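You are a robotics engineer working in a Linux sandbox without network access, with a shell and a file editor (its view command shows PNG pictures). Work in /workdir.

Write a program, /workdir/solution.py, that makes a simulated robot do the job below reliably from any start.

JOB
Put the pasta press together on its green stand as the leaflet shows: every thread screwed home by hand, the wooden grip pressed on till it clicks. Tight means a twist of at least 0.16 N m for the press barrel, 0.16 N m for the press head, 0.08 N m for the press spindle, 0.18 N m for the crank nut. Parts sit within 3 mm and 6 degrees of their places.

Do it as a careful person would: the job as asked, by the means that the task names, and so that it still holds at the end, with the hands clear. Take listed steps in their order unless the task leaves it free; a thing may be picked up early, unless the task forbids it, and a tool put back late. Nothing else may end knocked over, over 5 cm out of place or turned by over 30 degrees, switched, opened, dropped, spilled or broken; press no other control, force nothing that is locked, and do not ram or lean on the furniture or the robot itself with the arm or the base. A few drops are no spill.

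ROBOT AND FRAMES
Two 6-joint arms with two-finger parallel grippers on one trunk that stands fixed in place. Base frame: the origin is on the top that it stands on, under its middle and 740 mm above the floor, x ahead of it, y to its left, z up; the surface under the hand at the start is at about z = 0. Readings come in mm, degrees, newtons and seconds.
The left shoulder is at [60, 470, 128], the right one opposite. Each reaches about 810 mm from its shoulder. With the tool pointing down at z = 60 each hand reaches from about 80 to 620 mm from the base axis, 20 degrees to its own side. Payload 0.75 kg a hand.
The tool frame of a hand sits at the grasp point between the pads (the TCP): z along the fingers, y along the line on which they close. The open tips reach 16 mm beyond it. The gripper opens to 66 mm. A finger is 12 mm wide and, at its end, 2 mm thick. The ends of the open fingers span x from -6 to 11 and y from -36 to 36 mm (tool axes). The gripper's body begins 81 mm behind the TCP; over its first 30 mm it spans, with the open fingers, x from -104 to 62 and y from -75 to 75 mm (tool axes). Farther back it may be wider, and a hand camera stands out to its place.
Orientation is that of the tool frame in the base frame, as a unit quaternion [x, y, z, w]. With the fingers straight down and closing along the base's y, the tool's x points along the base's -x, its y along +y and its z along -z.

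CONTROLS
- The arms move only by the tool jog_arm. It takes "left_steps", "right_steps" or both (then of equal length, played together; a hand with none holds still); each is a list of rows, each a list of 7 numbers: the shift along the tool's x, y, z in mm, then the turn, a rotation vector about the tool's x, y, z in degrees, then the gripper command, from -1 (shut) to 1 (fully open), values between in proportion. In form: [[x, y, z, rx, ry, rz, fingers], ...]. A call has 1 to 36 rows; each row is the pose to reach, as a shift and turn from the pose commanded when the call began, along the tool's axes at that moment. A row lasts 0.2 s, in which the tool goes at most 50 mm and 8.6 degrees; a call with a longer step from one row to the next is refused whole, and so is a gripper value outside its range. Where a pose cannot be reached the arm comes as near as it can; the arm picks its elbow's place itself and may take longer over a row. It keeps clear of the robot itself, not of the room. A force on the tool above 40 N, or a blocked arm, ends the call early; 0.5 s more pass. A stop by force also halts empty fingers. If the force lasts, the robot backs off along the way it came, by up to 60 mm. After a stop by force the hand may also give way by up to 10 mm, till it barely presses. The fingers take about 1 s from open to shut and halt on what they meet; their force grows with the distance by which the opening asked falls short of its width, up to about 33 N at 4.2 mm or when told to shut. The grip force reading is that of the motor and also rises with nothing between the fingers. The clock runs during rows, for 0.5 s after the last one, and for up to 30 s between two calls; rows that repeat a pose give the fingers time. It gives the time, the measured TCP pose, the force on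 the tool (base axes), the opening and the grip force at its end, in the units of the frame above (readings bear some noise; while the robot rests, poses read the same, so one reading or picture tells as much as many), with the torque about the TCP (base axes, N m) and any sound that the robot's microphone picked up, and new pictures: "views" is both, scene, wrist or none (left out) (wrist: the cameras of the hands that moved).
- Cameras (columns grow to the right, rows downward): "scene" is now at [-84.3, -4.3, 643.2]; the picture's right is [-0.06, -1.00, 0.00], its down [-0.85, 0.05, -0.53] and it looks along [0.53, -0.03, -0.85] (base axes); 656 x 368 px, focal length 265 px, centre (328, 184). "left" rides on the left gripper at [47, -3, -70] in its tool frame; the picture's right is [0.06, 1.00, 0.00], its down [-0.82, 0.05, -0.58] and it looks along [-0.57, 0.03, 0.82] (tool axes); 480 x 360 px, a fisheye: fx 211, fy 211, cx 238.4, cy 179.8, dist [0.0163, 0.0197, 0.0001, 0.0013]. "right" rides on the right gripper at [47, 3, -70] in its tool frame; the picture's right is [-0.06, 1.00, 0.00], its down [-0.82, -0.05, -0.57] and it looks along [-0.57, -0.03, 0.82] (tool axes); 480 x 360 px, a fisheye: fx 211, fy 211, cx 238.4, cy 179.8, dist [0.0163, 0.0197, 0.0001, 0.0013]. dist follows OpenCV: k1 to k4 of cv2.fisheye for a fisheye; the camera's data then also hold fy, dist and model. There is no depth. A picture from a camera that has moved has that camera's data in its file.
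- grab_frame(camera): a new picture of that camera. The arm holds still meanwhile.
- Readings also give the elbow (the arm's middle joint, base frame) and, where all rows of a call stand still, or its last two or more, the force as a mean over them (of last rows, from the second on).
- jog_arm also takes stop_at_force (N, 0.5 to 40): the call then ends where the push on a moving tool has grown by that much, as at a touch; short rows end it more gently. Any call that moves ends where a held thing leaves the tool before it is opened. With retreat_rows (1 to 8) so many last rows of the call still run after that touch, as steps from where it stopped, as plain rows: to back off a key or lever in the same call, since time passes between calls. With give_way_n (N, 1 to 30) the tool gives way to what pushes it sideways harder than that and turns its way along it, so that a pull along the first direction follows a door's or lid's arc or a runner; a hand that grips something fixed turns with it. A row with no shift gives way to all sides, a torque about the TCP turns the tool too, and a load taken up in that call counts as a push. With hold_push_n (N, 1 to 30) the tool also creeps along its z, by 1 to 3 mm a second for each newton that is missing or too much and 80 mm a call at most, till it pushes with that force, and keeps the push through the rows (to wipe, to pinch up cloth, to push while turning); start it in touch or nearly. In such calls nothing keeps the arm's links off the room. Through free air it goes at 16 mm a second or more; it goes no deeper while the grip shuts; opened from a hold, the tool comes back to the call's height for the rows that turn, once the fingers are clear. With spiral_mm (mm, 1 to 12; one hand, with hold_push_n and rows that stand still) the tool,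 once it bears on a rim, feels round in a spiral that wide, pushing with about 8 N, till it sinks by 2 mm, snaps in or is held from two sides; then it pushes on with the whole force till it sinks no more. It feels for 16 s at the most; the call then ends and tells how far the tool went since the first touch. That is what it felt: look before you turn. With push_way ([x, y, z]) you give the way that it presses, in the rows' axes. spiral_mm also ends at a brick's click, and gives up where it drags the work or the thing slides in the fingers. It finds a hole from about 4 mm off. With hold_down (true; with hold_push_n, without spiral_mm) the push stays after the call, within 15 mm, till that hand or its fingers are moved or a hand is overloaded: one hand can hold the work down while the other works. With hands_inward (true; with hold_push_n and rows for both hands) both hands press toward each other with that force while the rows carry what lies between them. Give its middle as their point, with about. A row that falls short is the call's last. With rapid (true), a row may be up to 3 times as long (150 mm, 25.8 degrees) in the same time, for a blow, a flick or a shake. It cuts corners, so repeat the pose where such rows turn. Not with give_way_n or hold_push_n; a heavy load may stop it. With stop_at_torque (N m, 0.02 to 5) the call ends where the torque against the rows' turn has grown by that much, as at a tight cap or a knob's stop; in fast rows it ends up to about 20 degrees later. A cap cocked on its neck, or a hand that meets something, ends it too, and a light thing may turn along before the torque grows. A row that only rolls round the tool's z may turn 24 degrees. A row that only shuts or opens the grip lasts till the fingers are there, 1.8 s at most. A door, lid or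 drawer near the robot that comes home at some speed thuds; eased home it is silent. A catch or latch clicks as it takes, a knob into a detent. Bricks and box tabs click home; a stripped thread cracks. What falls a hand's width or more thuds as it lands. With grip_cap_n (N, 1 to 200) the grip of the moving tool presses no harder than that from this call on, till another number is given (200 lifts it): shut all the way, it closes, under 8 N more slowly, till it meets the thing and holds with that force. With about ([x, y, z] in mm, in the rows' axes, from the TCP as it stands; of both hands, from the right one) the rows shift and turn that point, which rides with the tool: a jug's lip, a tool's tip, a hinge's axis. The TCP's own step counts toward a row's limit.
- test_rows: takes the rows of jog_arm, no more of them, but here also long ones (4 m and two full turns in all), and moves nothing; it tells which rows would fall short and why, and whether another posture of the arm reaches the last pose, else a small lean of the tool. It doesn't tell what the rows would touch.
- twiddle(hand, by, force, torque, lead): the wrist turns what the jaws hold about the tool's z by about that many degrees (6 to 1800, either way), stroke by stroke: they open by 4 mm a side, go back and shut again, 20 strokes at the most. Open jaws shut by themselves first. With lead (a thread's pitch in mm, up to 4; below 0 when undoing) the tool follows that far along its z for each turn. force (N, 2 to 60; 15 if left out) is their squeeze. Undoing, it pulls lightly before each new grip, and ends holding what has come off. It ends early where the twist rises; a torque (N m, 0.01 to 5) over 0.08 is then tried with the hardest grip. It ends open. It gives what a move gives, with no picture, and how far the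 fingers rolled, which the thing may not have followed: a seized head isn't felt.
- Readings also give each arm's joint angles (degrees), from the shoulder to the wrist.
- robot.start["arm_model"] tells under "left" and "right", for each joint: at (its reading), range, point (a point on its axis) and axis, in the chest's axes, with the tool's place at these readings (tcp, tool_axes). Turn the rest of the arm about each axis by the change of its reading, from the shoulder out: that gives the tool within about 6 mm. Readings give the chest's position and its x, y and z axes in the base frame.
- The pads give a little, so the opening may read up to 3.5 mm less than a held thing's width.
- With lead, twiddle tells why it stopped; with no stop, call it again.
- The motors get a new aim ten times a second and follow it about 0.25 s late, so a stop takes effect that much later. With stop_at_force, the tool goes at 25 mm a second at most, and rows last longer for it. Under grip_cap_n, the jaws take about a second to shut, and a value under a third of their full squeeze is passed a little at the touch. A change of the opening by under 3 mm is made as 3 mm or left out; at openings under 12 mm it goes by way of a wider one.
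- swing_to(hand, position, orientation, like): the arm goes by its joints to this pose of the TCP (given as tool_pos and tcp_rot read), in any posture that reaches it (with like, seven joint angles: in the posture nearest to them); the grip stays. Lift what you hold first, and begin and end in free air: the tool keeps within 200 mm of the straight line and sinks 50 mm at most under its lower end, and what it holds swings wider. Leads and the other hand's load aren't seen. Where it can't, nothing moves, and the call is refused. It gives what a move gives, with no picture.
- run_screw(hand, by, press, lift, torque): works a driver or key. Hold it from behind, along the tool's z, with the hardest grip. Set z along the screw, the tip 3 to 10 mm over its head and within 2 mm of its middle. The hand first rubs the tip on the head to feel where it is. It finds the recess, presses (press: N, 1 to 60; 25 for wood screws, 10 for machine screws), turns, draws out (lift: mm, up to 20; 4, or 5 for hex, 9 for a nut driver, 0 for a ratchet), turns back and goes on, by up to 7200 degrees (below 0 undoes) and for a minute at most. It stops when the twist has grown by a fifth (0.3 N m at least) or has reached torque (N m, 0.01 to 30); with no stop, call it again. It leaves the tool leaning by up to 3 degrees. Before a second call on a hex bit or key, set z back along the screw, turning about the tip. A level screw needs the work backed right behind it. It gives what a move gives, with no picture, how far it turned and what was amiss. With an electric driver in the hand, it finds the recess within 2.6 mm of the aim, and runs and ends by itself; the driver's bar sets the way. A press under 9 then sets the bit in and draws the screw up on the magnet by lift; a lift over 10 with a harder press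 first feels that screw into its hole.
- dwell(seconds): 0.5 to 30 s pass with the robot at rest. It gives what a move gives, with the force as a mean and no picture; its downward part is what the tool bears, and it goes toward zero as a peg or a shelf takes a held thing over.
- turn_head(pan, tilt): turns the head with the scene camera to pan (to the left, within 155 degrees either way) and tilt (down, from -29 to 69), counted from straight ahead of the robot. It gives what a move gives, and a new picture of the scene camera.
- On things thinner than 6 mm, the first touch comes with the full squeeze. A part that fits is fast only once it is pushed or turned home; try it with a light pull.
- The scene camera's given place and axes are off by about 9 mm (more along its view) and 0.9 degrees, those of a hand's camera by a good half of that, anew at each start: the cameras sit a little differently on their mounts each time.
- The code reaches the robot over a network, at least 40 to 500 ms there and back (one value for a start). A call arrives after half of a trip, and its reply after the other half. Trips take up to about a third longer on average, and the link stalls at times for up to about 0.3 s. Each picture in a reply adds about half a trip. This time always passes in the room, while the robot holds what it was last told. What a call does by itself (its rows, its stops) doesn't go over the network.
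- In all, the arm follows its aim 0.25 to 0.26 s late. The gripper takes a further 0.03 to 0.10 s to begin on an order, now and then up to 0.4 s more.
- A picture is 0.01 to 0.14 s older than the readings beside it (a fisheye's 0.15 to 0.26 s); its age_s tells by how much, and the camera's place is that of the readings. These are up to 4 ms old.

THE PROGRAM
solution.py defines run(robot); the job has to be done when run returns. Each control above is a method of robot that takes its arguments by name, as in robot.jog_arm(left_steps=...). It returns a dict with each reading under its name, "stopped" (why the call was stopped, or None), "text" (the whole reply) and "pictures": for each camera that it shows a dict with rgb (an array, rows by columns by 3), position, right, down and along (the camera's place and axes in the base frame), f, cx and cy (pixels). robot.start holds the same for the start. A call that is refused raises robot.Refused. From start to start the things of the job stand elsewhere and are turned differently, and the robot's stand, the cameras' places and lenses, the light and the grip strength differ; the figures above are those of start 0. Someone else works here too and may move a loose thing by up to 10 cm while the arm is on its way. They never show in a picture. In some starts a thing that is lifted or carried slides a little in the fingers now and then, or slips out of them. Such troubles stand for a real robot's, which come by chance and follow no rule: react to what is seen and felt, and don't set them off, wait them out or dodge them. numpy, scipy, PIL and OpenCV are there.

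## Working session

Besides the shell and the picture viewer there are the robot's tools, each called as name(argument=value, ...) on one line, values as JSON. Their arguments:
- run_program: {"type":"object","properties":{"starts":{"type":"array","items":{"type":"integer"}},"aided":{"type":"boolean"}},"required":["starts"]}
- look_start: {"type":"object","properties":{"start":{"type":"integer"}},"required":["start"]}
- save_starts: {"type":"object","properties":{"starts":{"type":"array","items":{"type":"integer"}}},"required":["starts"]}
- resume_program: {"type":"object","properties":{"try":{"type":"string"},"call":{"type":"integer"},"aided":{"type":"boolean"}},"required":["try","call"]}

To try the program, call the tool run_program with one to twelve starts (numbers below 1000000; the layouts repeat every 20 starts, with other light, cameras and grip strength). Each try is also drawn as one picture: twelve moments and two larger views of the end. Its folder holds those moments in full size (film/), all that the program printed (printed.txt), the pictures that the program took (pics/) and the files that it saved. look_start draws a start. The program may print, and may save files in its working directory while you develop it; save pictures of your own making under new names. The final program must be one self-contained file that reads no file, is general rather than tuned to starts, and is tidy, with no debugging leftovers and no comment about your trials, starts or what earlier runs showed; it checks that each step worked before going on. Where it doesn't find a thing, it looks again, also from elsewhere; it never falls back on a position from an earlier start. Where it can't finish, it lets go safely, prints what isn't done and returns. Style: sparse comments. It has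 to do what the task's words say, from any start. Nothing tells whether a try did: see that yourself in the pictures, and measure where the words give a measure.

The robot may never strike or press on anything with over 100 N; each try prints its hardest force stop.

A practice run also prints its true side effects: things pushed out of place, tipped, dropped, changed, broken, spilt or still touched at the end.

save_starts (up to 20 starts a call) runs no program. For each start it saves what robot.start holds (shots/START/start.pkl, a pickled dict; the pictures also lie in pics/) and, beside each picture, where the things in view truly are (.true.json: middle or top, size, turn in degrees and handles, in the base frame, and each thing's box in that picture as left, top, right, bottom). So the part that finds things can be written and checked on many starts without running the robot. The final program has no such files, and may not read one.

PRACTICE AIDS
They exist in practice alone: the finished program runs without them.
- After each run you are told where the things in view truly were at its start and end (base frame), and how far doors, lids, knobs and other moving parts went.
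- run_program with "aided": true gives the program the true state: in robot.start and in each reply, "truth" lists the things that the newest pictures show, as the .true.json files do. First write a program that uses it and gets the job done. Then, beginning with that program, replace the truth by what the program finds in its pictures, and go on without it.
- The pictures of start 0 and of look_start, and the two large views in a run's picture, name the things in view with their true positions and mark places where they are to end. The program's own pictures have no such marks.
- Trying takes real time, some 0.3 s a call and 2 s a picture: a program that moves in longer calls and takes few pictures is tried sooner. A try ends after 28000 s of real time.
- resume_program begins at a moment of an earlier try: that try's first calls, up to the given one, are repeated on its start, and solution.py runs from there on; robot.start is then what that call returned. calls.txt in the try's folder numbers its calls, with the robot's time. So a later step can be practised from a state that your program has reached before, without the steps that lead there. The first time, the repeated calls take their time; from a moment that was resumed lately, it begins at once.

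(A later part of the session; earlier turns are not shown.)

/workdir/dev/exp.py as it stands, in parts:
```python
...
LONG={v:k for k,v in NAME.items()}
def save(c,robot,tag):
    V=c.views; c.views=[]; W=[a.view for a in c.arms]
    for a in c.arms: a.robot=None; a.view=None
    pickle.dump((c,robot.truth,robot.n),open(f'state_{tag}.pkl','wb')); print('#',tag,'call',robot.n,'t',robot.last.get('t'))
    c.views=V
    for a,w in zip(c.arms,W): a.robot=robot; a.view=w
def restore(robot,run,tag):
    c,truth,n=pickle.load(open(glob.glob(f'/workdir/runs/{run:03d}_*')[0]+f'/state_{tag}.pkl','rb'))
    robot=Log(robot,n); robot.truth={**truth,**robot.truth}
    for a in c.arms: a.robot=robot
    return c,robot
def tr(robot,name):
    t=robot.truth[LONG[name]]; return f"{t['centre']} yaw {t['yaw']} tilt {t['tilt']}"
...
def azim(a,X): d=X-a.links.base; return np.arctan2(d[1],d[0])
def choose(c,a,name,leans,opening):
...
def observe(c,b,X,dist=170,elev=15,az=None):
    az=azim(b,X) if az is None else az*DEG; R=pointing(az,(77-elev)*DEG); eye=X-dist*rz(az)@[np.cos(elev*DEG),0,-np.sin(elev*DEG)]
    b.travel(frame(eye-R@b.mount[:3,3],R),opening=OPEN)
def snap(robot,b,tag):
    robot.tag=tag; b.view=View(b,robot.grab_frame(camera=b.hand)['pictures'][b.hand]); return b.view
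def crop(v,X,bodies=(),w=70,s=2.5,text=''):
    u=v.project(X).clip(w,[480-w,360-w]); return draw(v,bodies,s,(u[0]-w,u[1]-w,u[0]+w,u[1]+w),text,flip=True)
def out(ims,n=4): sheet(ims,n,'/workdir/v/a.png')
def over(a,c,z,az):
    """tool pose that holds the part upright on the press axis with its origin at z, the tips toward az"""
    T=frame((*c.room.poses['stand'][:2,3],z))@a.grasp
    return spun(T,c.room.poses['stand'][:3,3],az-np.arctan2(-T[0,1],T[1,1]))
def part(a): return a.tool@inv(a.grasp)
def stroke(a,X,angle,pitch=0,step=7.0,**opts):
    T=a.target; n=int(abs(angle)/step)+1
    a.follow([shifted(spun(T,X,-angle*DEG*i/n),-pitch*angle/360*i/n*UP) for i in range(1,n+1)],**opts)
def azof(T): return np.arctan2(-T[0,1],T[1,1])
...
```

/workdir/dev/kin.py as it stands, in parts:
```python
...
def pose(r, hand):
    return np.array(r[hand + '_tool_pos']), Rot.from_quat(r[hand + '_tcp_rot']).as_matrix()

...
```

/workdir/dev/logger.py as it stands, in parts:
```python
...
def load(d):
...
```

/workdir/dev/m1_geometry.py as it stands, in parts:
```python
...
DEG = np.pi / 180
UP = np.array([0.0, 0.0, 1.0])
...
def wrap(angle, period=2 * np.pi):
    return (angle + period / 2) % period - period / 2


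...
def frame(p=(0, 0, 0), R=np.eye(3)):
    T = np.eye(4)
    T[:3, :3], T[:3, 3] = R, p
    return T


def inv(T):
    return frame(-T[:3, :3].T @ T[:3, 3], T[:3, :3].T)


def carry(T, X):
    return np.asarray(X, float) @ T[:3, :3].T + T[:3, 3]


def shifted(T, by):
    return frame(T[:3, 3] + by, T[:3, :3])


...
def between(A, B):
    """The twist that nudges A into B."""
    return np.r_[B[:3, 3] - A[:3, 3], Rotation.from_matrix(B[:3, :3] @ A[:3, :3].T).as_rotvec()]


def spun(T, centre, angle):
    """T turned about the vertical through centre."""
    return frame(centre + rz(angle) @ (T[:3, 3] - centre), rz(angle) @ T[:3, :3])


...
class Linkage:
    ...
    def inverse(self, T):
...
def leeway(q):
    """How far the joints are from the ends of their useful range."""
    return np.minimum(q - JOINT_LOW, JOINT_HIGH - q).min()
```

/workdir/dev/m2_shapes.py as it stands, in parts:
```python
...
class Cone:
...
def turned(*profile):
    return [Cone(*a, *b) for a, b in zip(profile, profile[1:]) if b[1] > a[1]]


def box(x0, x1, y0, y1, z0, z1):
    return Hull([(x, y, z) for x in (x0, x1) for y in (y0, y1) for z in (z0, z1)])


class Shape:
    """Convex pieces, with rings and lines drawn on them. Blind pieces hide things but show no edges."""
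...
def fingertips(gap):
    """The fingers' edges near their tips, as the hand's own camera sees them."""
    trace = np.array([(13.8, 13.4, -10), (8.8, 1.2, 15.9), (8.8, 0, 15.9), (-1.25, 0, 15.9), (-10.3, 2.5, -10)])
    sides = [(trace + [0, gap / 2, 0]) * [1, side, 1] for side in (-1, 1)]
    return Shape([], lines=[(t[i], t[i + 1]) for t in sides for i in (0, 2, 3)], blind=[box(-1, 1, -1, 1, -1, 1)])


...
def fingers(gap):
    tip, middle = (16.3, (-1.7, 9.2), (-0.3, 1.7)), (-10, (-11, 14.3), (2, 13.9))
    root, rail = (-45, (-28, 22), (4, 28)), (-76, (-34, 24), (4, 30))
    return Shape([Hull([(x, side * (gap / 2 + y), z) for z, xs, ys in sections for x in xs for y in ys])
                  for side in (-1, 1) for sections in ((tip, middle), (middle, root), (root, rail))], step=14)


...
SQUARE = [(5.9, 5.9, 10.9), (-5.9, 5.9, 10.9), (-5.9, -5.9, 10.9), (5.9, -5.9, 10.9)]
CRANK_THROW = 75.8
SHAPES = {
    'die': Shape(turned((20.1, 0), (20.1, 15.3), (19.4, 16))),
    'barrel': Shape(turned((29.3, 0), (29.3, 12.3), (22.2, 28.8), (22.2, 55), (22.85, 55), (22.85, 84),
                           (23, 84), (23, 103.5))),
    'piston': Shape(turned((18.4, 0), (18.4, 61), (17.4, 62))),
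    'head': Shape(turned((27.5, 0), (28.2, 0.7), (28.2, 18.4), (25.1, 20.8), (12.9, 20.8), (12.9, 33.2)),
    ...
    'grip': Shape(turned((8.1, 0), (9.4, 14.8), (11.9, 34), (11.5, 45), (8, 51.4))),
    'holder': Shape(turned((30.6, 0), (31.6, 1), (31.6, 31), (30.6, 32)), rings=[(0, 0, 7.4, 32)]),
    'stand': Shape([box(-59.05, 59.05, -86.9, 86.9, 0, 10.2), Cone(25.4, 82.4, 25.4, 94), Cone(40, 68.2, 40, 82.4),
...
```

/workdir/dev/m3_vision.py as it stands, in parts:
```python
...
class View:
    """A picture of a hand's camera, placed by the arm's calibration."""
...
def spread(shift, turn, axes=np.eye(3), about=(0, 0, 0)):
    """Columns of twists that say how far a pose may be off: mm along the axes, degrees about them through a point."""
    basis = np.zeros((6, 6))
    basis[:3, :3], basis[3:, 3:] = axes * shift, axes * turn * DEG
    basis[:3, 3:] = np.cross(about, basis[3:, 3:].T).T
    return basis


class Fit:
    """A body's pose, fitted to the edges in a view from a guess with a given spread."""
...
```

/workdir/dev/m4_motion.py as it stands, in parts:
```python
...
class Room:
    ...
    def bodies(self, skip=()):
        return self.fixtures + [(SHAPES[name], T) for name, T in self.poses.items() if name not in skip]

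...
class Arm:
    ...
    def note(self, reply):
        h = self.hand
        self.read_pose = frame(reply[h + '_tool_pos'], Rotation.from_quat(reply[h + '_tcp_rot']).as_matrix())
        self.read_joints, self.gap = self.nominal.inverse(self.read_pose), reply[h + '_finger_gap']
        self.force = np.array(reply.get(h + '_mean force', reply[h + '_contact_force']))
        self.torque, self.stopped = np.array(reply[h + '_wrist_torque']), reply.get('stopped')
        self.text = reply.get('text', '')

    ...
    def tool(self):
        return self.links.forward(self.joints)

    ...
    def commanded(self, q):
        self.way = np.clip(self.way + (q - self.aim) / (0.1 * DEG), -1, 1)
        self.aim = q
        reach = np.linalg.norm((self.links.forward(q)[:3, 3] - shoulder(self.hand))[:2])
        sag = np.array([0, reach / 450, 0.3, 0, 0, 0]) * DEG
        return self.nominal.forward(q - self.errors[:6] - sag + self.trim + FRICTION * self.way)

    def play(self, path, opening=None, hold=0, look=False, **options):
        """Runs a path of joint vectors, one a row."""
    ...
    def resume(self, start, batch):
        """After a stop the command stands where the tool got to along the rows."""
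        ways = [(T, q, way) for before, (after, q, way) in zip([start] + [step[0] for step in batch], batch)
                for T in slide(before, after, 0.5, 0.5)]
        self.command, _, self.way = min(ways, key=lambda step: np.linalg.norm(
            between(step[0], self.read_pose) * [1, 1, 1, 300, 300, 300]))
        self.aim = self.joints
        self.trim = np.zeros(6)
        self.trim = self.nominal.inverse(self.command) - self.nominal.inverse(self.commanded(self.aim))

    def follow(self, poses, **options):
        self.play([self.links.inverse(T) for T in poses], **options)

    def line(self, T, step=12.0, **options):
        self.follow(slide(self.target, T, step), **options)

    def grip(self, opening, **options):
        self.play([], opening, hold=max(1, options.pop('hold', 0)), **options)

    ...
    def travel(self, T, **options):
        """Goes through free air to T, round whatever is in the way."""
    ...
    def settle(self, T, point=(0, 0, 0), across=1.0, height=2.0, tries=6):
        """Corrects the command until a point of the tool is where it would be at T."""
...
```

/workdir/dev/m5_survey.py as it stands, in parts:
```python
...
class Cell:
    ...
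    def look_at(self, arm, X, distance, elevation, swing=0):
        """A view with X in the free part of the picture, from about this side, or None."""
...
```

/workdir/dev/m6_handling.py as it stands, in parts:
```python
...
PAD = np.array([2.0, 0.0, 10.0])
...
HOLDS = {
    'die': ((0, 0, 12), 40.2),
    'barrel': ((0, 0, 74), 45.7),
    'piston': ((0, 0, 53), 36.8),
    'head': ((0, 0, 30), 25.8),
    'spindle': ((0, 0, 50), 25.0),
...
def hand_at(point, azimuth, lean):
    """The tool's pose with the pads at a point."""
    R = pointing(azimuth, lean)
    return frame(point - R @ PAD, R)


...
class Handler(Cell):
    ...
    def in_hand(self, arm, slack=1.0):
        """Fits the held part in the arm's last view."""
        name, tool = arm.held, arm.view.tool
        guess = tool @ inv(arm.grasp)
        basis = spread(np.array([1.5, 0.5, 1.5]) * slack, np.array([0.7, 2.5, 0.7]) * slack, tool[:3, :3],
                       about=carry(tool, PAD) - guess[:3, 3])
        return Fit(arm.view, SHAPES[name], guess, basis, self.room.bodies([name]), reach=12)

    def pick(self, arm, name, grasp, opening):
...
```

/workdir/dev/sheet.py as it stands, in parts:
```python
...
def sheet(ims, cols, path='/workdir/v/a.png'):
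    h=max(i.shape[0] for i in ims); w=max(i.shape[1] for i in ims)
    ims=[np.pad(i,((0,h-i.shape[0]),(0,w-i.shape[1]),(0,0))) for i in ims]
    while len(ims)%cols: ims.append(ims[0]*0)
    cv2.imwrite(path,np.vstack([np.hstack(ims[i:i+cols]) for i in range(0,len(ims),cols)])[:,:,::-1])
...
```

```bash
cd /workdir
python3 - <<'EOF'
s=open('/workdir/dev/m4_motion.py').read()
s=s.replace("""        self.aim = self.joints
        self.trim = np.zeros(6)
        self.trim =""","""        if 'now the measured one' in self.text:
            self.command = self.read_pose
        self.aim = self.joints
        self.trim = np.zeros(6)
        self.trim =""")
open('/workdir/dev/m4_motion.py','w').write(s)
s=open('/workdir/dev/m2_shapes.py').read()
a=s.index("    'die': Shape("); b=s.index("    'holder': Shape(")
s=s[:a]+"""    'die': Shape(turned((20.65, 0), (20.65, 15.3), (19.9, 16))),
    'barrel': Shape(turned((29.7, 0), (29.7, 12.5), (22.6, 29.2), (22.6, 55.7), (23.2, 55.7), (23.2, 85),
                           (23.3, 85), (23.3, 104.7))),
    'piston': Shape(turned((18.7, 0), (18.7, 61), (17.7, 62))),
    'head': Shape(turned((28, 0), (28.7, 0.7), (28.7, 18.7), (25.5, 21.1), (13.1, 21.1), (13.1, 33.8)),
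                  rings=[(0, 0, 7.9, 33.8)]),
    'spindle': Shape(turned((7, 0), (7, 40), (12.5, 40), (12.5, 59)) + turned((3.3, 70.5), (3.3, 84)),
                     blind=turned((7.5, 59), (7.5, 70.5))),
    'crank': Shape([Cone(14.5, 0, 14.5, 10.9), box(0, 86.9, -8.1, 8.1, 0, 10.2),
                    Cone(3.7, 10.2, 3.7, 29.8, x=CRANK_THROW)], lines=list(zip(SQUARE, SQUARE[1:] + SQUARE[:1]))),
    'nut': Shape(turned((11.7, 0), (12.7, 1), (12.7, 13), (11.7, 14)), rings=[(0, 0, 3.6, 14)]),
    'grip': Shape(turned((8.3, 0), (9.6, 15), (12.2, 34.4), (11.8, 45.5), (8.2, 52))),
"""+s[b:]
open('/workdir/dev/m2_shapes.py','w').write(s)
EOF
cat >> dev/exp.py <<'EOF'
def snd(a): return [l for l in a.text.split('\n') if not l.startswith(('t:','left_','right_','chest','head pan','left joints','right joints'))]
def st(a):
    e=between(a.target,a.tool); return f"pad {carry(a.tool,PAD)} err {e[:3]} F {a.force} Tz {a.torque[2]:.2f} gap {a.gap} "+' '.join(snd(a))[:150]
def hover(c,a,name,z,az,ims=None,under=('stand',)):
    X=c.room.poses['stand'][:3,3]
    a.travel(over(a,c,z,az),look=True); f=c.in_hand(a); print('in hand',round(f.score,2),f.count,between(part(a),f.pose)*[1,1,1,57,57,57]); a.grasp=inv(f.pose)@a.view.tool; F=[f]
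    for u in under:
        P=c.room.poses[u]; g=Fit(a.view,SHAPES[u],P,spread(1.5,.1),[(SHAPES[name],f.pose)]+c.room.bodies([u])); print(u,round(g.score,2),g.count,between(P,g.pose)*[1,1,1,57,57,57]); F.append(g)
    if ims is not None: ims.append(crop(a.view,f.pose[:3,3],F,w=110,s=1.6,text=name))
def foot(a): return carry(inv(a.grasp),(0,0,0))
EOF
cat > solution.py <<'EOF'
import sys; sys.path.insert(0, '/workdir/dev')
from exp import *

def run(robot):
    c, robot = restore(robot, 16, 'barrel_tight')
    a, b = c.arms; S = c.room.poses['stand']; X = S[:3, 3]; ims = []; P = c.room.poses
    a.command = a.read_pose; a.trim = np.zeros(6); a.trim = a.nominal.inverse(a.command) - a.nominal.inverse(a.commanded(a.aim))
    stroke(a, X, 18, 0, hold=1); print(st(a)); stroke(a, X, -3, 0, hold=1)
    a.grip(62); a.held = None; P['barrel'] = frame(X + 83 * UP); a.line(shifted(a.target, 50 * UP))
    az = azim(a, X)
    f = c.pick(a, 'piston', choose(c, a, 'piston', (20,), 62), 62); print('in hand', f.score, f.count, carry(a.grasp, PAD), st(a))
    hover(c, a, 'piston', 205, az, ims, ('barrel',))
    observe(c, b, X + 200 * UP, 190, 20)
    a.line(over(a, c, 194, az)); a.settle(over(a, c, 194, az), foot(a), .6); save(c, robot, 'piston')
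    for z in (194, 186, 180, 160, 144):
        a.line(over(a, c, z, az), 4, hold=2); v = snap(robot, b, f'piston {z}'); print(z, part(a)[:3, 3] - X, st(a), tr(robot, 'piston'))
        if z in (194,): ims.append(crop(v, X + 190 * UP, w=50, s=3.5, text=z))
    a.grip(50, hold=3); print(st(a)); a.held = None
    a.line(shifted(a.target, 40 * UP), look=True); ims.append(crop(a.view, X + 180 * UP, w=110, s=1.6)); print(st(a), tr(robot, 'piston'))
    save(c, robot, 'piston_in')
    HOLDS['head'] = ((0, 0, 13), 57.5)
    f = c.pick(a, 'head', choose(c, a, 'head', (20,), 66), 66); print('in hand', f.score, f.count, carry(a.grasp, PAD), st(a))
    az = azim(a, X) + 50 * DEG
    hover(c, a, 'head', 205, az, ims, ('barrel',))
    a.line(over(a, c, 194, az)); a.settle(over(a, c, 194, az), foot(a), .6); save(c, robot, 'head')
    for z in (194, 188, 184, 180, 177):
        a.line(over(a, c, z, az), 2, hold=2); v = snap(robot, b, f'head {z}'); print(z, part(a)[:3, 3] - X, st(a), tr(robot, 'head'))
        if z in (194, 177): ims.append(crop(v, X + 190 * UP, w=50, s=3.5, text=z))
    save(c, robot, 'head_on'); out(ims, 3)
EOF
```

```text
(no output)
```

resume_program(try="016_start9", call=136, aided=true)

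```text
start 9: the program ran to its end; ended at 327 s after 56 calls; force stops 0; side effects: press head is still touched; picture: runs/018_start9/film.png
truly, at the start (base frame, mm): spaghetti die middle [413.0, 121.0, 8.0], turned -66.0 degrees; blue piston middle [327.0, 252.0, 31.0], turned 19.0 degrees; press crank middle [224.0, -106.0, 17.0], turned -31.0 degrees; press barrel middle [398.0, 354.0, 27.0], turned -122.0 degrees; press head middle [180.0, 298.0, 17.0], turned -81.0 degrees; press spindle middle [146.0, 122.0, 13.0], turned -136.0 degrees; crank nut middle [288.0, -214.0, 7.0], turned 107.0 degrees; wooden crank grip middle [185.0, 32.0, 12.0], turned 124.0 degrees; spindle holder middle [370.0, -70.0, 16.0], turned -90.0 degrees; pasta press leaflet middle [582.0, 53.0, 133.0], turned -87.0 degrees
truly, at the end (base frame, mm): blue piston middle [300.0, 80.0, 136.0], turned 3.0 degrees; press crank middle [224.0, -106.0, 17.0], turned -31.0 degrees; press barrel middle [300.0, 80.0, 136.0], turned -28.0 degrees; press head middle [300.0, 80.0, 202.0], turned -23.0 degrees; press spindle middle [146.0, 122.0, 13.0], turned -136.0 degrees; crank nut middle [288.0, -214.0, 7.0], turned 107.0 degrees; wooden crank grip middle [185.0, 32.0, 12.0], turned 124.0 degrees; spindle holder middle [370.0, -70.0, 16.0], turned -90.0 degrees; pasta press leaflet middle [582.0, 53.0, 133.0], turned -87.0 degrees
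pad [300.7  78.  161.8] err [-0.1 -0.3 -0.1] F [-4.   3.4 -0.1] Tz 0.64 gap 44.1 
piston left lean 20 az -45
in hand 0.9529683147961009 147 [ 0.8 -0.8 51.5] pad [326.9 250.6  97.2] err [-1.4 -0.  -0. ] F [ 0.6  0.1 -3.3] Tz 0.01 gap 36.8 
in hand 0.93 147 [-0.1  0.3  0.1  0.3  0.1  0. ]
barrel 0.89 94 [ 0.7 -0.1  1.1  0.   0.  -0. ]
# piston call 157 t 285.6
194 [  0.4  -0.7 192.7] pad [301.5  76.7 244.1] err [ 0.3 -0.8 -1.3] F [0.2 0.1 0.6] Tz 0.03 gap 36.8  [300.0, 78.0, 224.0] yaw 5.0 tilt 1
186 [  0.5  -0.8 186.5] pad [301.5  76.6 237.9] err [ 0.4 -0.8  0.5] F [ 2.  -1.2  5. ] Tz -0.04 gap 36.8  [300.0, 78.0, 218.0] yaw 5.0 tilt 1
180 [  0.7  -1.  186.3] pad [301.4  77.1 237.7] err [ 0.2 -0.3  6.3] F [ 1.6 -1.1  6.8] Tz 0.00 gap 36.8  [300.0, 79.0, 217.0] yaw 5.0 tilt 1
160 [  1.7  -2.3 185.8] pad [301.2  77.6 237.2] err [-0.2  0.6 25.7] F [-3.   5.  19.9] Tz 0.00 gap 36.8  [300.0, 79.0, 217.0] yaw 5.0 tilt 0
144 [  0.4  -0.2 148.5] pad [301.5  77.5 199.9] err [0.3 0.1 4.5] F [-2.4  4.5  6.9] Tz -0.01 gap 36.8  [300.0, 80.0, 180.0] yaw 5.0 tilt 2
pad [301.3  77.6 199.9] err [0.2 0.2 4.5] F [-0.4  0.5 -1. ] Tz 0.03 gap 49.7 
pad [301.1  76.9 239.1] err [-0.  -0.5  3.7] F [-1.1  2.2 -2.2] Tz 0.02 gap 49.7  [300.0, 80.0, 136.0] yaw 3.0 tilt 0
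# piston_in call 169 t 297.7
head left lean 20 az -60
in hand 0.8313582448628212 271 [-0.3  0.5 11. ] pad [177.9 298.6  57.6] err [-2.5  1.1 -0.3] F [ 0.5 -0.4 -5.7] Tz 0.04 gap 57.0 
in hand 0.82 273 [-0.1 -0.   0.1  0.1 -0.2  0. ]
barrel 0.89 103 [ 0.3  0.2  0.5 -0.   0.   0. ]
# head call 182 t 318.7
194 [  0.5   0.2 194.9] pad [300.6  78.9 205.9] err [0.6 0.4 0.9] F [ 0.  -0.  -1.5] Tz 0.03 gap 57.0  [301.0, 80.0, 212.0] yaw -30.0 tilt 0
188 [  1.    1.  189.2] pad [301.1  79.7 200.2] err [1.1 1.1 1.2] F [ 0.4 -0.8 -1.1] Tz -0.01 gap 57.0  [302.0, 80.0, 206.0] yaw -29.0 tilt 1
184 [ -0.5   0.3 186.2] pad [299.6  78.9 197.2] err [-0.4  0.3  2.2] F [-1.  -0.1  3.2] Tz 0.04 gap 56.0  [300.0, 80.0, 203.0] yaw -23.0 tilt 0
180 [ -0.4   0.2 186.2] pad [299.6  78.9 197.1] err [-0.5  0.4  6.2] F [-2.8  1.   9.9] Tz 0.07 gap 56.0  [300.0, 80.0, 202.0] yaw -23.0 tilt 0
177 [ -0.3   0.2 186.1] pad [299.6  78.9 197. ] err [-0.5  0.4  9.1] F [-3.5  1.5 12. ] Tz 0.09 gap 56.0  [300.0, 80.0, 202.0] yaw -23.0 tilt 0
# head_on call 192 t 326.8
```

View /workdir/v/a.png

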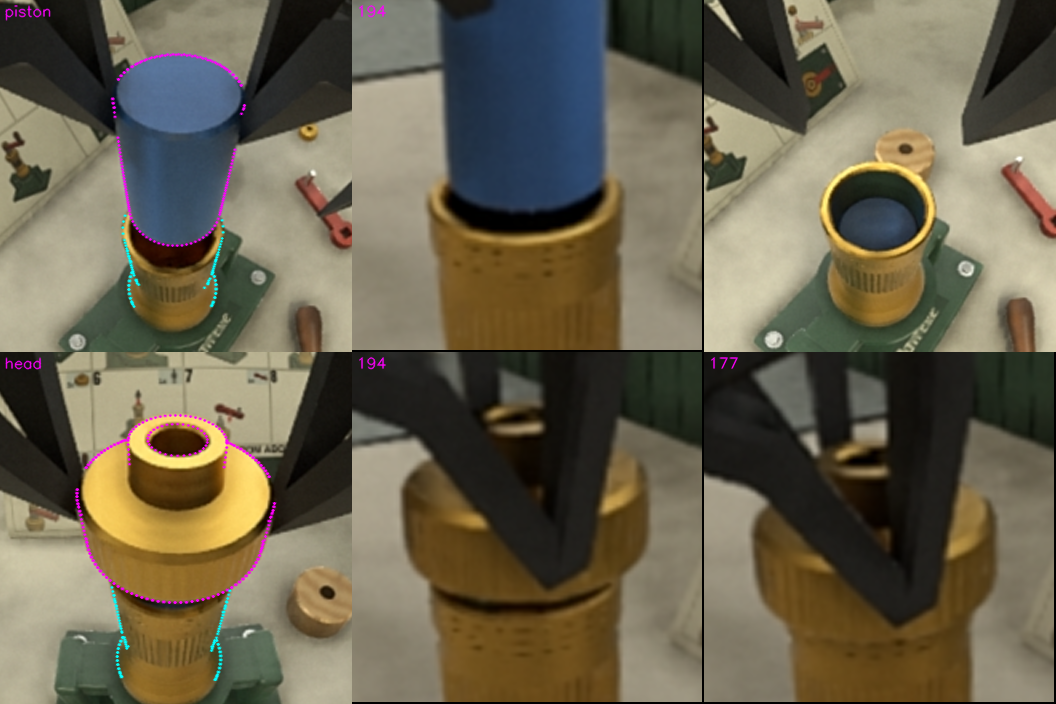

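```bash
cd /workdir && cat >> dev/exp.py <<'EOF'
def regrip(c,a,name,z,az,lean,extra=11):
    X=c.room.poses['stand'][:3,3]
    a.grip(min(66,HOLDS[name][1]+extra))
    T=hand_at(X+(z+HOLDS[name][0][2])*UP,azof(a.target),lean*DEG); back=wrap(az-azof(T)); n=int(abs(back)/DEG/7.5)+1
    a.follow([spun(T,X,back*i/n) for i in range(n+1)]); a.settle(a.target,PAD); a.grip(0)
    a.held=name; a.grasp=inv(frame(X+z*UP))@a.tool
def screw(c,robot,a,b,name,lean,pitch,torque,half=60,most=14):
    X=c.room.poses['stand'][:3,3]; az=azim(a,X)+half*DEG; total=0
    for k in range(most):
        if k: regrip(c,a,name,part(a)[2,3],az,lean)
        save(c,robot,f'{name}{k}'); a0=azof(a.tool)
        stroke(a,X,np.degrees(wrap(azof(a.target)-az))+2*half,pitch,hold=1,stop_at_torque=torque); snap(robot,b,f'turn {k}'); total+=np.degrees(wrap(a0-azof(a.tool)))
        print(k,round(total),part(a)[:3,3]-X,st(a),tr(robot,name))
        if a.stopped: break
def probe(c,robot,a,b,name,steps):
    X=c.room.poses['stand'][:3,3]; az=azof(a.tool)
    for s in steps:
        stroke(a,X,s,0,hold=2); snap(robot,b,'probe'); t=robot.truth[LONG[name]]
        print(s,np.degrees(wrap(azof(a.tool)-az)).round(1),'Tz',a.torque[2],'gap',a.gap,t['yaw'],t['centre'][2],snd(a))
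EOF
cat > solution.py <<'EOF'
import sys; sys.path.insert(0, '/workdir/dev')
from exp import *

def run(robot):
    c, robot = restore(robot, 18, 'head_on')
    a, b = c.arms; S = c.room.poses['stand']; X = S[:3, 3]; ims = []; P = c.room.poses
    HOLDS['head'] = ((0, 0, 13), 57.5)
    a.line(shifted(a.target, 5 * UP))
    screw(c, robot, a, b, 'head', 20, 3, 0.25)
    probe(c, robot, a, b, 'head', [3] * 8 + [6, 6, -3])
    z = part(a)[2, 3]; a.grip(66); a.held = None; P['head'] = frame(X + z * UP); a.line(shifted(a.target, 50 * UP), look=True)
    f = Fit(a.view, SHAPES['head'], P['head'], spread(2, .1), c.room.bodies(['head'])); print('head', f.score, f.pose[:3, 3] - X, tr(robot, 'barrel'))
    ims.append(crop(a.view, X + 180 * UP, [f], w=110, s=1.6))
    save(c, robot, 'head_done')
    print('spindle', carry(P['spindle'], (0, 0, 42)), P['spindle'][:3, 2], tr(robot, 'spindle'))
    for el, d, sw in ((80, 130, 0), (60, 130, 60), (80, 100, -60)):
        v = c.look_at(a, carry(P['spindle'], (0, 0, 42)), d, el, sw)
        if v:
            f = Fit(v, SHAPES['spindle'], P['spindle'], spread((3, 3, .5), (.3, .3, 4), about=P['spindle'][:3, 2] * 42), reach=12); print(f.score, carry(f.pose, (0, 0, 42)))
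            ims.append(crop(v, carry(P['spindle'], (0, 0, 42)), [f], w=110, s=1.6))
    out(ims, 2)
EOF
```

```text
(no output)
```

resume_program(try="018_start9", call=192, aided=true)

```text
start 9: the program ran to its end; ended at 466 s after 83 calls; force stops 0; side effects: none; picture: runs/019_start9/film.png
truly, at the start (base frame, mm): spaghetti die middle [413.0, 121.0, 8.0], turned -66.0 degrees; blue piston middle [327.0, 252.0, 31.0], turned 19.0 degrees; press crank middle [224.0, -106.0, 17.0], turned -31.0 degrees; press barrel middle [398.0, 354.0, 27.0], turned -122.0 degrees; press head middle [180.0, 298.0, 17.0], turned -81.0 degrees; press spindle middle [146.0, 122.0, 13.0], turned -136.0 degrees; crank nut middle [288.0, -214.0, 7.0], turned 107.0 degrees; wooden crank grip middle [185.0, 32.0, 12.0], turned 124.0 degrees; spindle holder middle [370.0, -70.0, 16.0], turned -90.0 degrees; pasta press leaflet middle [582.0, 53.0, 133.0], turned -87.0 degrees
truly, at the end (base frame, mm): press crank middle [224.0, -106.0, 17.0], turned -31.0 degrees; press barrel middle [300.0, 80.0, 136.0], turned -28.0 degrees; press head middle [300.0, 80.0, 194.0], turned -23.0 degrees; press spindle middle [146.0, 122.0, 13.0], turned -136.0 degrees; crank nut middle [288.0, -214.0, 7.0], turned 107.0 degrees; wooden crank grip middle [185.0, 32.0, 12.0], turned 124.0 degrees; spindle holder middle [370.0, -70.0, 16.0], turned -90.0 degrees; pasta press leaflet middle [582.0, 53.0, 133.0], turned -87.0 degrees
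.6
0 108 [  0.3   0.7 185.4] pad [301.1  79.8 196.4] err [0.2 1.  4.3] F [-3.9  3.9 -3. ] Tz 0.10 gap 56.0  [300.0, 80.0, 202.0] yaw -131.0 tilt 0
# head1 call 200 t 339.9
1 228 [  0.    0.8 184.3] pad [300.2  77.9 195.8] err [-0.4 -0.5 -1.6] F [-4.   2.4 -4.4] Tz 0.05 gap 56.0  [300.0, 80.0, 201.0] yaw 106.0 tilt 0
# head2 call 205 t 351.4
2 348 [  0.1   0.8 183.1] pad [300.6  78.5 197.1] err [-0.   0.1  0.8] F [-3.6  5.1 -0.7] Tz 0.10 gap 55.6  [300.0, 80.0, 200.0] yaw -13.0 tilt 0
# head3 call 210 t 362.7
3 467 [  0.1   0.4 181.8] pad [300.4  78.  195.6] err [-0.2 -0.4  0.5] F [-2.9  3.   0.7] Tz 0.07 gap 55.6  [300.0, 80.0, 199.0] yaw -133.0 tilt 0
# head4 call 216 t 374.4
4 587 [ -0.3   0.8 180.7] pad [300.3  78.6 194.4] err [-0.3  0.2  0.6] F [-3.4  3.2  0.4] Tz 0.10 gap 56.0  [300.0, 80.0, 198.0] yaw 107.0 tilt 0
# head5 call 221 t 385.7
5 707 [ -0.2   0.6 179.8] pad [300.3  78.3 193.4] err [-0.3 -0.1  0.7] F [-3.   4.1  0.7] Tz 0.08 gap 55.6  [300.0, 80.0, 197.0] yaw -13.0 tilt 0
# head6 call 226 t 396.6
6 826 [ -0.1   0.5 178.6] pad [300.5  78.5 192.2] err [-0.1  0.1  0.4] F [-3.1  2.8 -0.6] Tz 0.06 gap 56.0  [300.0, 80.0, 196.0] yaw -132.0 tilt 0
# head7 call 231 t 408.0
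7 946 [  0.    0.6 177.3] pad [300.7  79.  190.9] err [0.1 0.6 0.3] F [-4.1  4.7  0. ] Tz 0.04 gap 56.0  [300.0, 80.0, 195.0] yaw 107.0 tilt 0
# head8 call 236 t 420.1
8 1065 [ -0.2   0.7 176. ] pad [300.6  79.  190.6] err [-0.   0.6  1.3] F [-5.2  6.8  0. ] Tz 0.32 gap 55.6  [300.0, 80.0, 194.0] yaw -13.0 tilt 0
# head9 call 247 t 436.9
9 1078 [ -3.4   0.5 176.2] pad [302.4  78.5 189.9] err [0. 0. 0.] F [-2.5  4.2 -1.8] Tz -0.03 gap 56.7 stopped in row 4 (left hand): the torque grew by the amount asked; the commanded pose is now the measured one [300.0, 80.0, 194.0] yaw -23.0 tilt 0
3 0.4 Tz 0.49 gap 56.3 -23.0 194.0 []
3 -1.2 Tz 0.69 gap 56.3 -23.0 194.0 []
3 -4.4 Tz 0.62 gap 57.0 -23.0 194.0 []
3 -7.5 Tz 0.63 gap 57.4 -23.0 194.0 []
3 -11.2 Tz 0.35 gap 57.4 -23.0 194.0 []
3 -15.1 Tz 0.3 gap 56.3 -23.0 194.0 []
3 -17.3 Tz 0.41 gap 56.0 -23.0 194.0 []
3 -19.9 Tz 0.53 gap 55.6 -23.0 194.0 []
6 -24.5 Tz 0.83 gap 55.3 -23.0 194.0 []
6 -31.3 Tz 0.67 gap 53.5 -23.0 194.0 []
-3 -31.1 Tz -0.02 gap 53.5 -23.0 194.0 []
head 0.812179815747113 [  0.2   1.4 175.7] [300.0, 80.0, 136.0] yaw -28.0 tilt 0
# head_done call 273 t 456.7
spindle [147.1 119.9  12.5] [ 0.7  0.7 -0. ] [146.0, 122.0, 13.0] yaw -136.0 tilt 90
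0.5249371634968133 [148.  119.7  12.3]
0.5583878820012117 [145.9 121.5  12.2]
```

View /workdir/v/a.png

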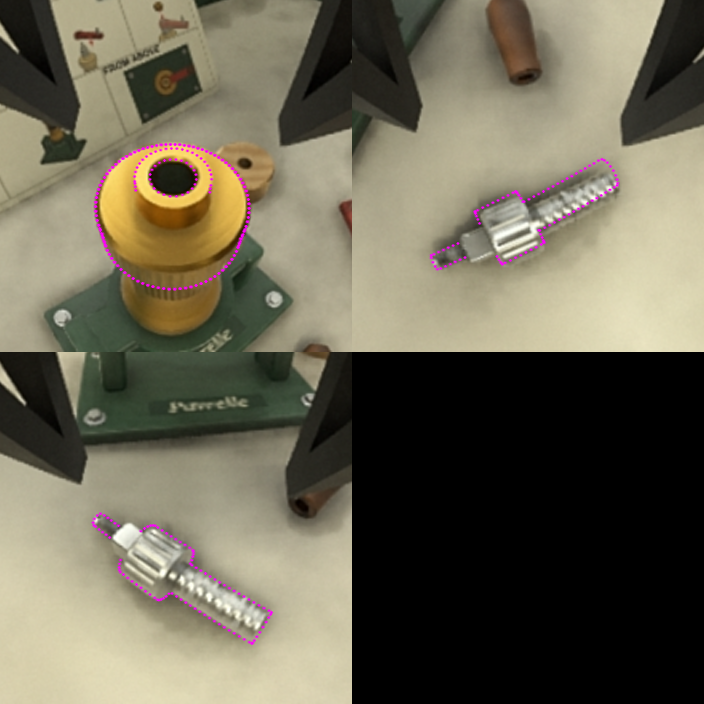

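```bash
cd /workdir/dev && cat > t4.py <<'EOF'
from devtools import *
L=load(19); P=[r['pictures']['left']['rgb'] for n,kw,r,t in L if 'left' in (r.get('pictures') or {})][-2:]
ims=[]
for p,(x,y) in zip(P,((0,0),(0,0))):
    g=cv2.GaussianBlur(np.abs(p.mean(2)-cv2.GaussianBlur(p.mean(2),(0,0),2)),(0,0),6); g[:,:140]=0; g[:,340:]=0; g[:150]=0; g[310:]=0
    v,u=np.unravel_index(g.argmax(),g.shape); ims.append(cv2.resize(p[v-55:v+55,u-75:u+75][::-1,::-1],None,fx=4,fy=4,interpolation=cv2.INTER_CUBIC))
sheet(ims,2)
EOF
python3 t4.py
```

```text
(no output)
```

View /workdir/v/a.png

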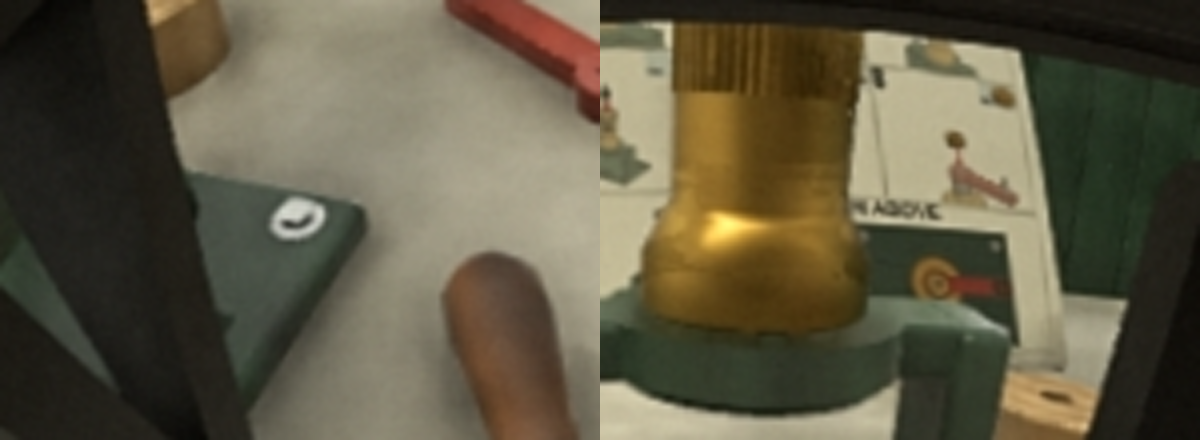

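```bash
cd /workdir/dev && sed -i 's/g\[:150\]=0; g\[310:\]=0/g[:60]=0; g[150:]=0/; s/g\[:,:140\]=0; g\[:,340:\]=0/g[:,:200]=0; g[:,280:]=0/' t4.py && python3 t4.py
```

```text
(no output)
```

View /workdir/v/a.png

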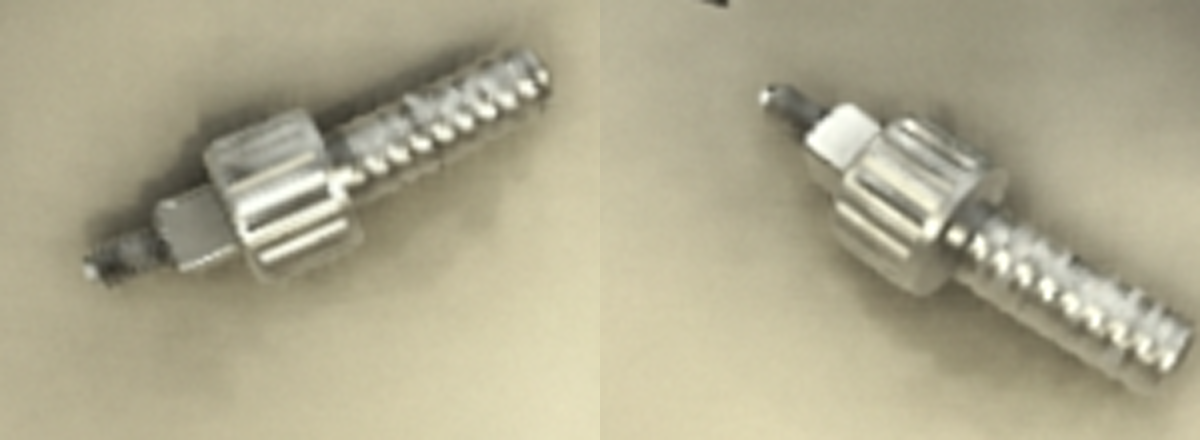

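```bash
cd /workdir && cat > solution.py <<'EOF'
import sys; sys.path.insert(0, '/workdir/dev')
from exp import *

def run(robot):
    c, robot = restore(robot, 19, 'head_done')
    a, b = c.arms; S = c.room.poses['stand']; X = S[:3, 3]; ims = []; P = c.room.poses
    P['head'] = frame(X + 176.3 * UP)
    c.refit = lambda *a: True
    robot.tag = 'spindle'
    f = c.pick(a, 'spindle', choose(c, a, 'spindle', (50, 55, 60), 50), 50); print('in hand', f.score, f.count, carry(a.grasp, PAD), st(a))
    ims.append(crop(a.view, carry(f.pose, (0, 0, 42)), [f], w=110, s=1.6))
    for az in np.array([0, 20, 40, 60]) * DEG + azim(a, X):
        q = a.links.inverse(over(a, c, 200, az)); print(np.degrees(q))
        if leeway(q) > 5 * DEG: break
    hover(c, a, 'spindle', 222, az, ims, ('head',))
    a.line(over(a, c, 215, az)); a.settle(over(a, c, 215, az), foot(a), .6); a.play([], look=True); ims.append(crop(a.view, X + 230 * UP, w=110, s=1.6))
    save(c, robot, 'spindle')
    for z in (215, 210, 206, 202, 198):
        a.line(over(a, c, z, az), 2, hold=2); v = snap(robot, b, f'spindle {z}'); print(z, part(a)[:3, 3] - X, st(a), tr(robot, 'spindle'))
        if z in (215, 206, 198): ims.append(crop(v, X + 230 * UP, w=50, s=3.5, text=z))
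    save(c, robot, 'spindle_on'); out(ims, 3)
EOF
```

```text
(no output)
```

resume_program(try="019_start9", call=273, aided=true)

```text
start 9: the program crashed; ended at 473 s after 8 calls; force stops 0; side effects: none; picture: runs/020_start9/film.png
truly, at the start (base frame, mm): spaghetti die middle [413.0, 121.0, 8.0], turned -66.0 degrees; blue piston middle [327.0, 252.0, 31.0], turned 19.0 degrees; press crank middle [224.0, -106.0, 17.0], turned -31.0 degrees; press barrel middle [398.0, 354.0, 27.0], turned -122.0 degrees; press head middle [180.0, 298.0, 17.0], turned -81.0 degrees; press spindle middle [146.0, 122.0, 13.0], turned -136.0 degrees; crank nut middle [288.0, -214.0, 7.0], turned 107.0 degrees; wooden crank grip middle [185.0, 32.0, 12.0], turned 124.0 degrees; spindle holder middle [370.0, -70.0, 16.0], turned -90.0 degrees; pasta press leaflet middle [582.0, 53.0, 133.0], turned -87.0 degrees
truly, at the end (base frame, mm): press crank middle [224.0, -106.0, 17.0], turned -31.0 degrees; press barrel middle [300.0, 80.0, 136.0], turned -28.0 degrees; press head middle [300.0, 80.0, 194.0], turned -23.0 degrees; press spindle middle [178.0, 118.0, 13.0], turned -37.0 degrees; crank nut middle [288.0, -214.0, 7.0], turned 107.0 degrees; wooden crank grip middle [185.0, 32.0, 12.0], turned 124.0 degrees; spindle holder middle [370.0, -70.0, 16.0], turned -90.0 degrees; pasta press leaflet middle [582.0, 53.0, 133.0], turned -87.0 degrees
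spindle left lean 55 az 0
in hand 0.8925890267037873 108 [-4.7 -0.2 50.8] pad [152.  127.5  56.6] err [-0.6  1.8 -0.9] F [-0.7 -0.2 -4.5] Tz 0.07 gap 24.1 
[ 59.  -13.  114.5  -1.1  24.    0.8]
Traceback (most recent call last):
  File "solution.py", line 15, in run
    hover(c, a, 'spindle', 222, az, ims, ('head',))
    ~~~~~^^^^^^^^^^^^^^^^^^^^^^^^^^^^^^^^^^^^^^^^^^
  File "/workdir/dev/exp.py", line 58, in hover
    a.travel(over(a,c,z,az),look=True); f=c.in_hand(a); print('in hand',round(f.score,2),f.count,between(part(a),f.pose)*[1,1,1,57,57,57]); a.grasp=inv(f.pose)@a.view.tool; F=[f]
    ~~~~~~~~^^^^^^^^^^^^^^^^^^^^^^^^^^
  File "/workdir/dev/m4_motion.py", line 185, in travel
    raise Trouble(f'the {self.hand} arm was stopped on its way')
m4_motion.Trouble: the left arm was stopped on its way
```

View /workdir/v/a.png

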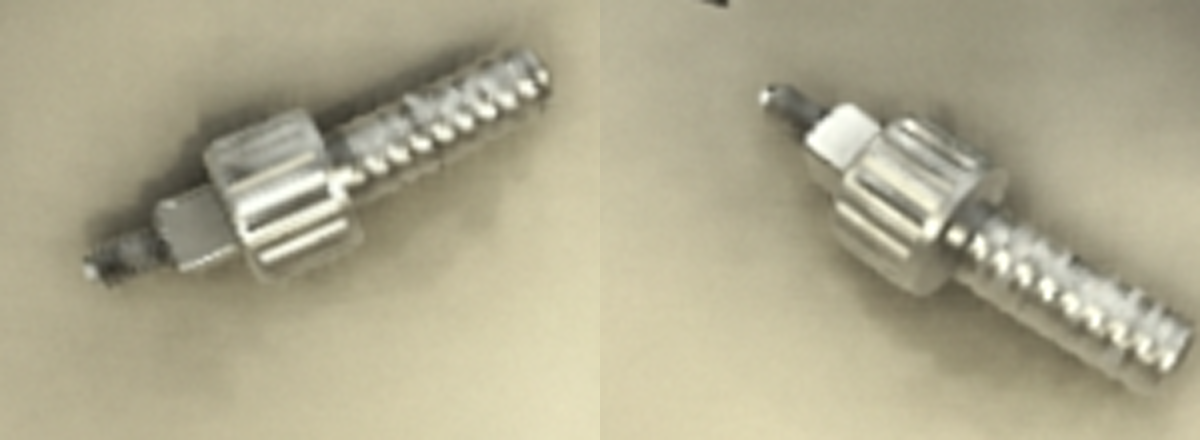

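```bash
cd /workdir/dev && cat > t4.py <<'EOF'
from devtools import *
L=load(20); ims=[]
for n,kw,r,t in L[1:]:
    print(kw['n'],len(kw['left_steps']),r['left_tool_pos'],r['left_finger_gap'],r['left_grip_force'],r['left_contact_force'],[l for l in r['text'].split('\n') if not l.startswith(('t:','left_','right_','chest','head pan','left joints'))])
    if r.get('pictures'): ims.append(cv2.resize(r['pictures']['left']['rgb'][40:300,110:370][::-1,::-1],None,fx=1.5,fy=1.5,interpolation=cv2.INTER_CUBIC))
sheet(ims,3)
EOF
python3 t4.py
```

```text
274 32 [159.1, 125.9, 82.9] 49.7 0.0 [-0.3, -0.3, 1.5] []
275 6 [160.5, 124.6, 38.8] 49.7 0.0 [0.1, -1.0, 2.0] []
276 1 [156.3, 130.7, 32.0] 49.7 0.0 [0.0, -0.9, 1.1] []
277 3 [157.1, 130.7, 19.6] 49.7 0.0 [0.6, -0.2, 2.0] []
278 1 [154.7, 131.9, 19.0] 49.7 0.2 [-0.4, -0.3, 1.1] []
279 1 [154.6, 133.1, 18.2] 24.1 28.6 [-0.3, 0.4, 1.4] []
280 6 [155.6, 133.4, 62.2] 24.1 27.0 [0.4, -0.3, -4.9] []
281 34 [162.1, 125.0, 144.9] 0.0 21.5 [0.9, -1.1, -2.8] ['stopped in row 4 (left hand): the held thing left the tool; the commanded pose is now the measured one']
```

View /workdir/v/a.png

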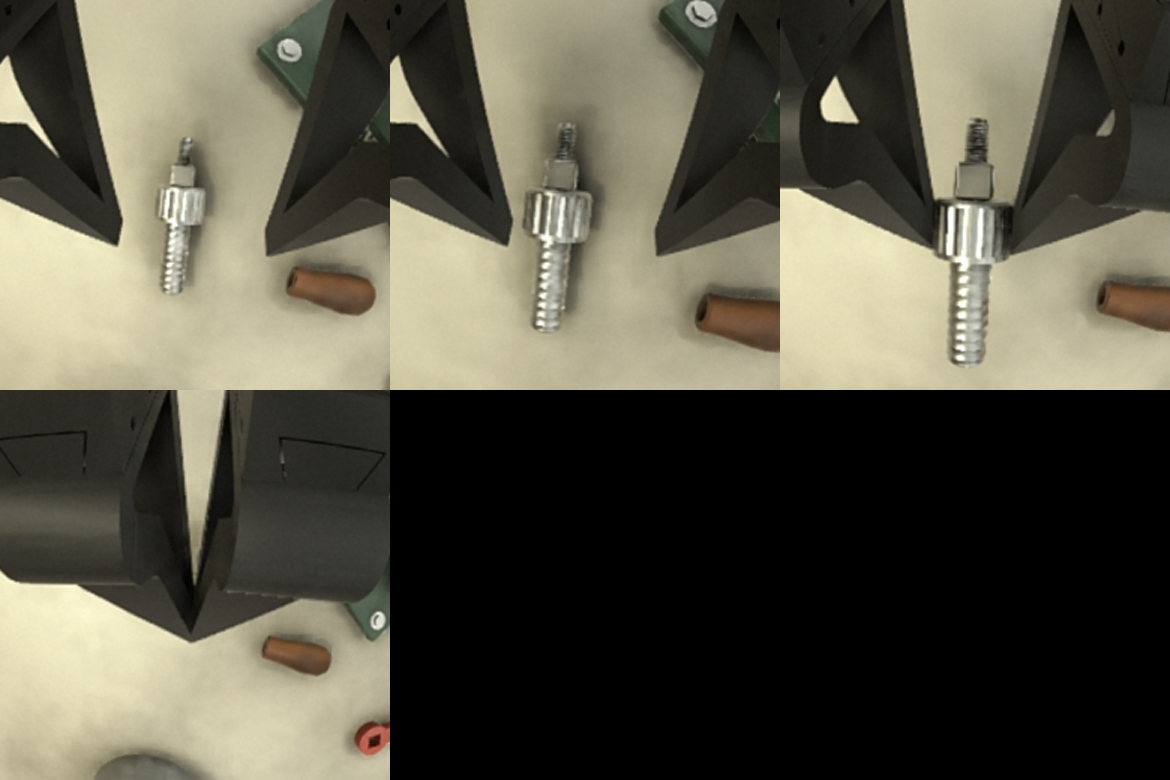

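```bash
cd /workdir/dev && cat > t4.py <<'EOF'
from exp import *
from logger import load
c,truth,n=pickle.load(open('/workdir/runs/019_start9/state_head_done.pkl','rb')); a=c.arms[0]
L=load(20); V=[]
for n,kw,r,t in L[1:]:
    a.note(r); print(kw['n'],carry(a.tool,PAD),'tips',carry(a.tool,fingers(round(a.gap)).cloud)[:,2].min().round(1))
    if r.get('pictures'): V.append(View(a,r['pictures']['left']))
P=c.room.poses['spindle']; ims=[]
for v in V[:2]:
    f=Fit(v,SHAPES['spindle'],P,spread((3,3,3),(.3,.3,4),about=P[:3,2]*42),reach=12); print(f.score,carry(f.pose,(0,0,50))); ims.append(crop(v,carry(P,(0,0,42)),[f],w=90,s=2.5))
v=V[2]; a.held='spindle'; a.grasp=hand_at((0,0,50),0,55*DEG); a.view=v; f=c.in_hand(a,2); print(f.score,carry(inv(f.pose)@v.tool,PAD),between(v.tool@inv(a.grasp),f.pose)*[1,1,1,57,57,57]); ims.append(crop(v,carry(f.pose,(0,0,42)),[f,(fingertips(v.gap),v.tool,[])],w=90,s=2.5))
out(ims,3)
EOF
python3 t4.py
```

```text
274 [155.7 119.8  77.4] tips 69.5
275 [157.6 118.5  33.1] tips 25.2
276 [153.2 124.7  26.3] tips 18.9
277 [154.2 124.7  13.8] tips 6.4
278 [151.6 126.   13.3] tips 5.9
279 [151.5 127.2  12.5] tips 5.1
280 [152.  127.5  56.6] tips 49.3
281 [158.2 118.9 139.6] tips 132.3
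0.7042180333521648 [151.4 127.2   6.3]
0.7270582134787008 [151.  126.7   6.1]
0.9019554977736075 [-6.4 -0.3 51.2] [-0.8 -0.9 -6.1 -0.3  0.3  0.5]
```

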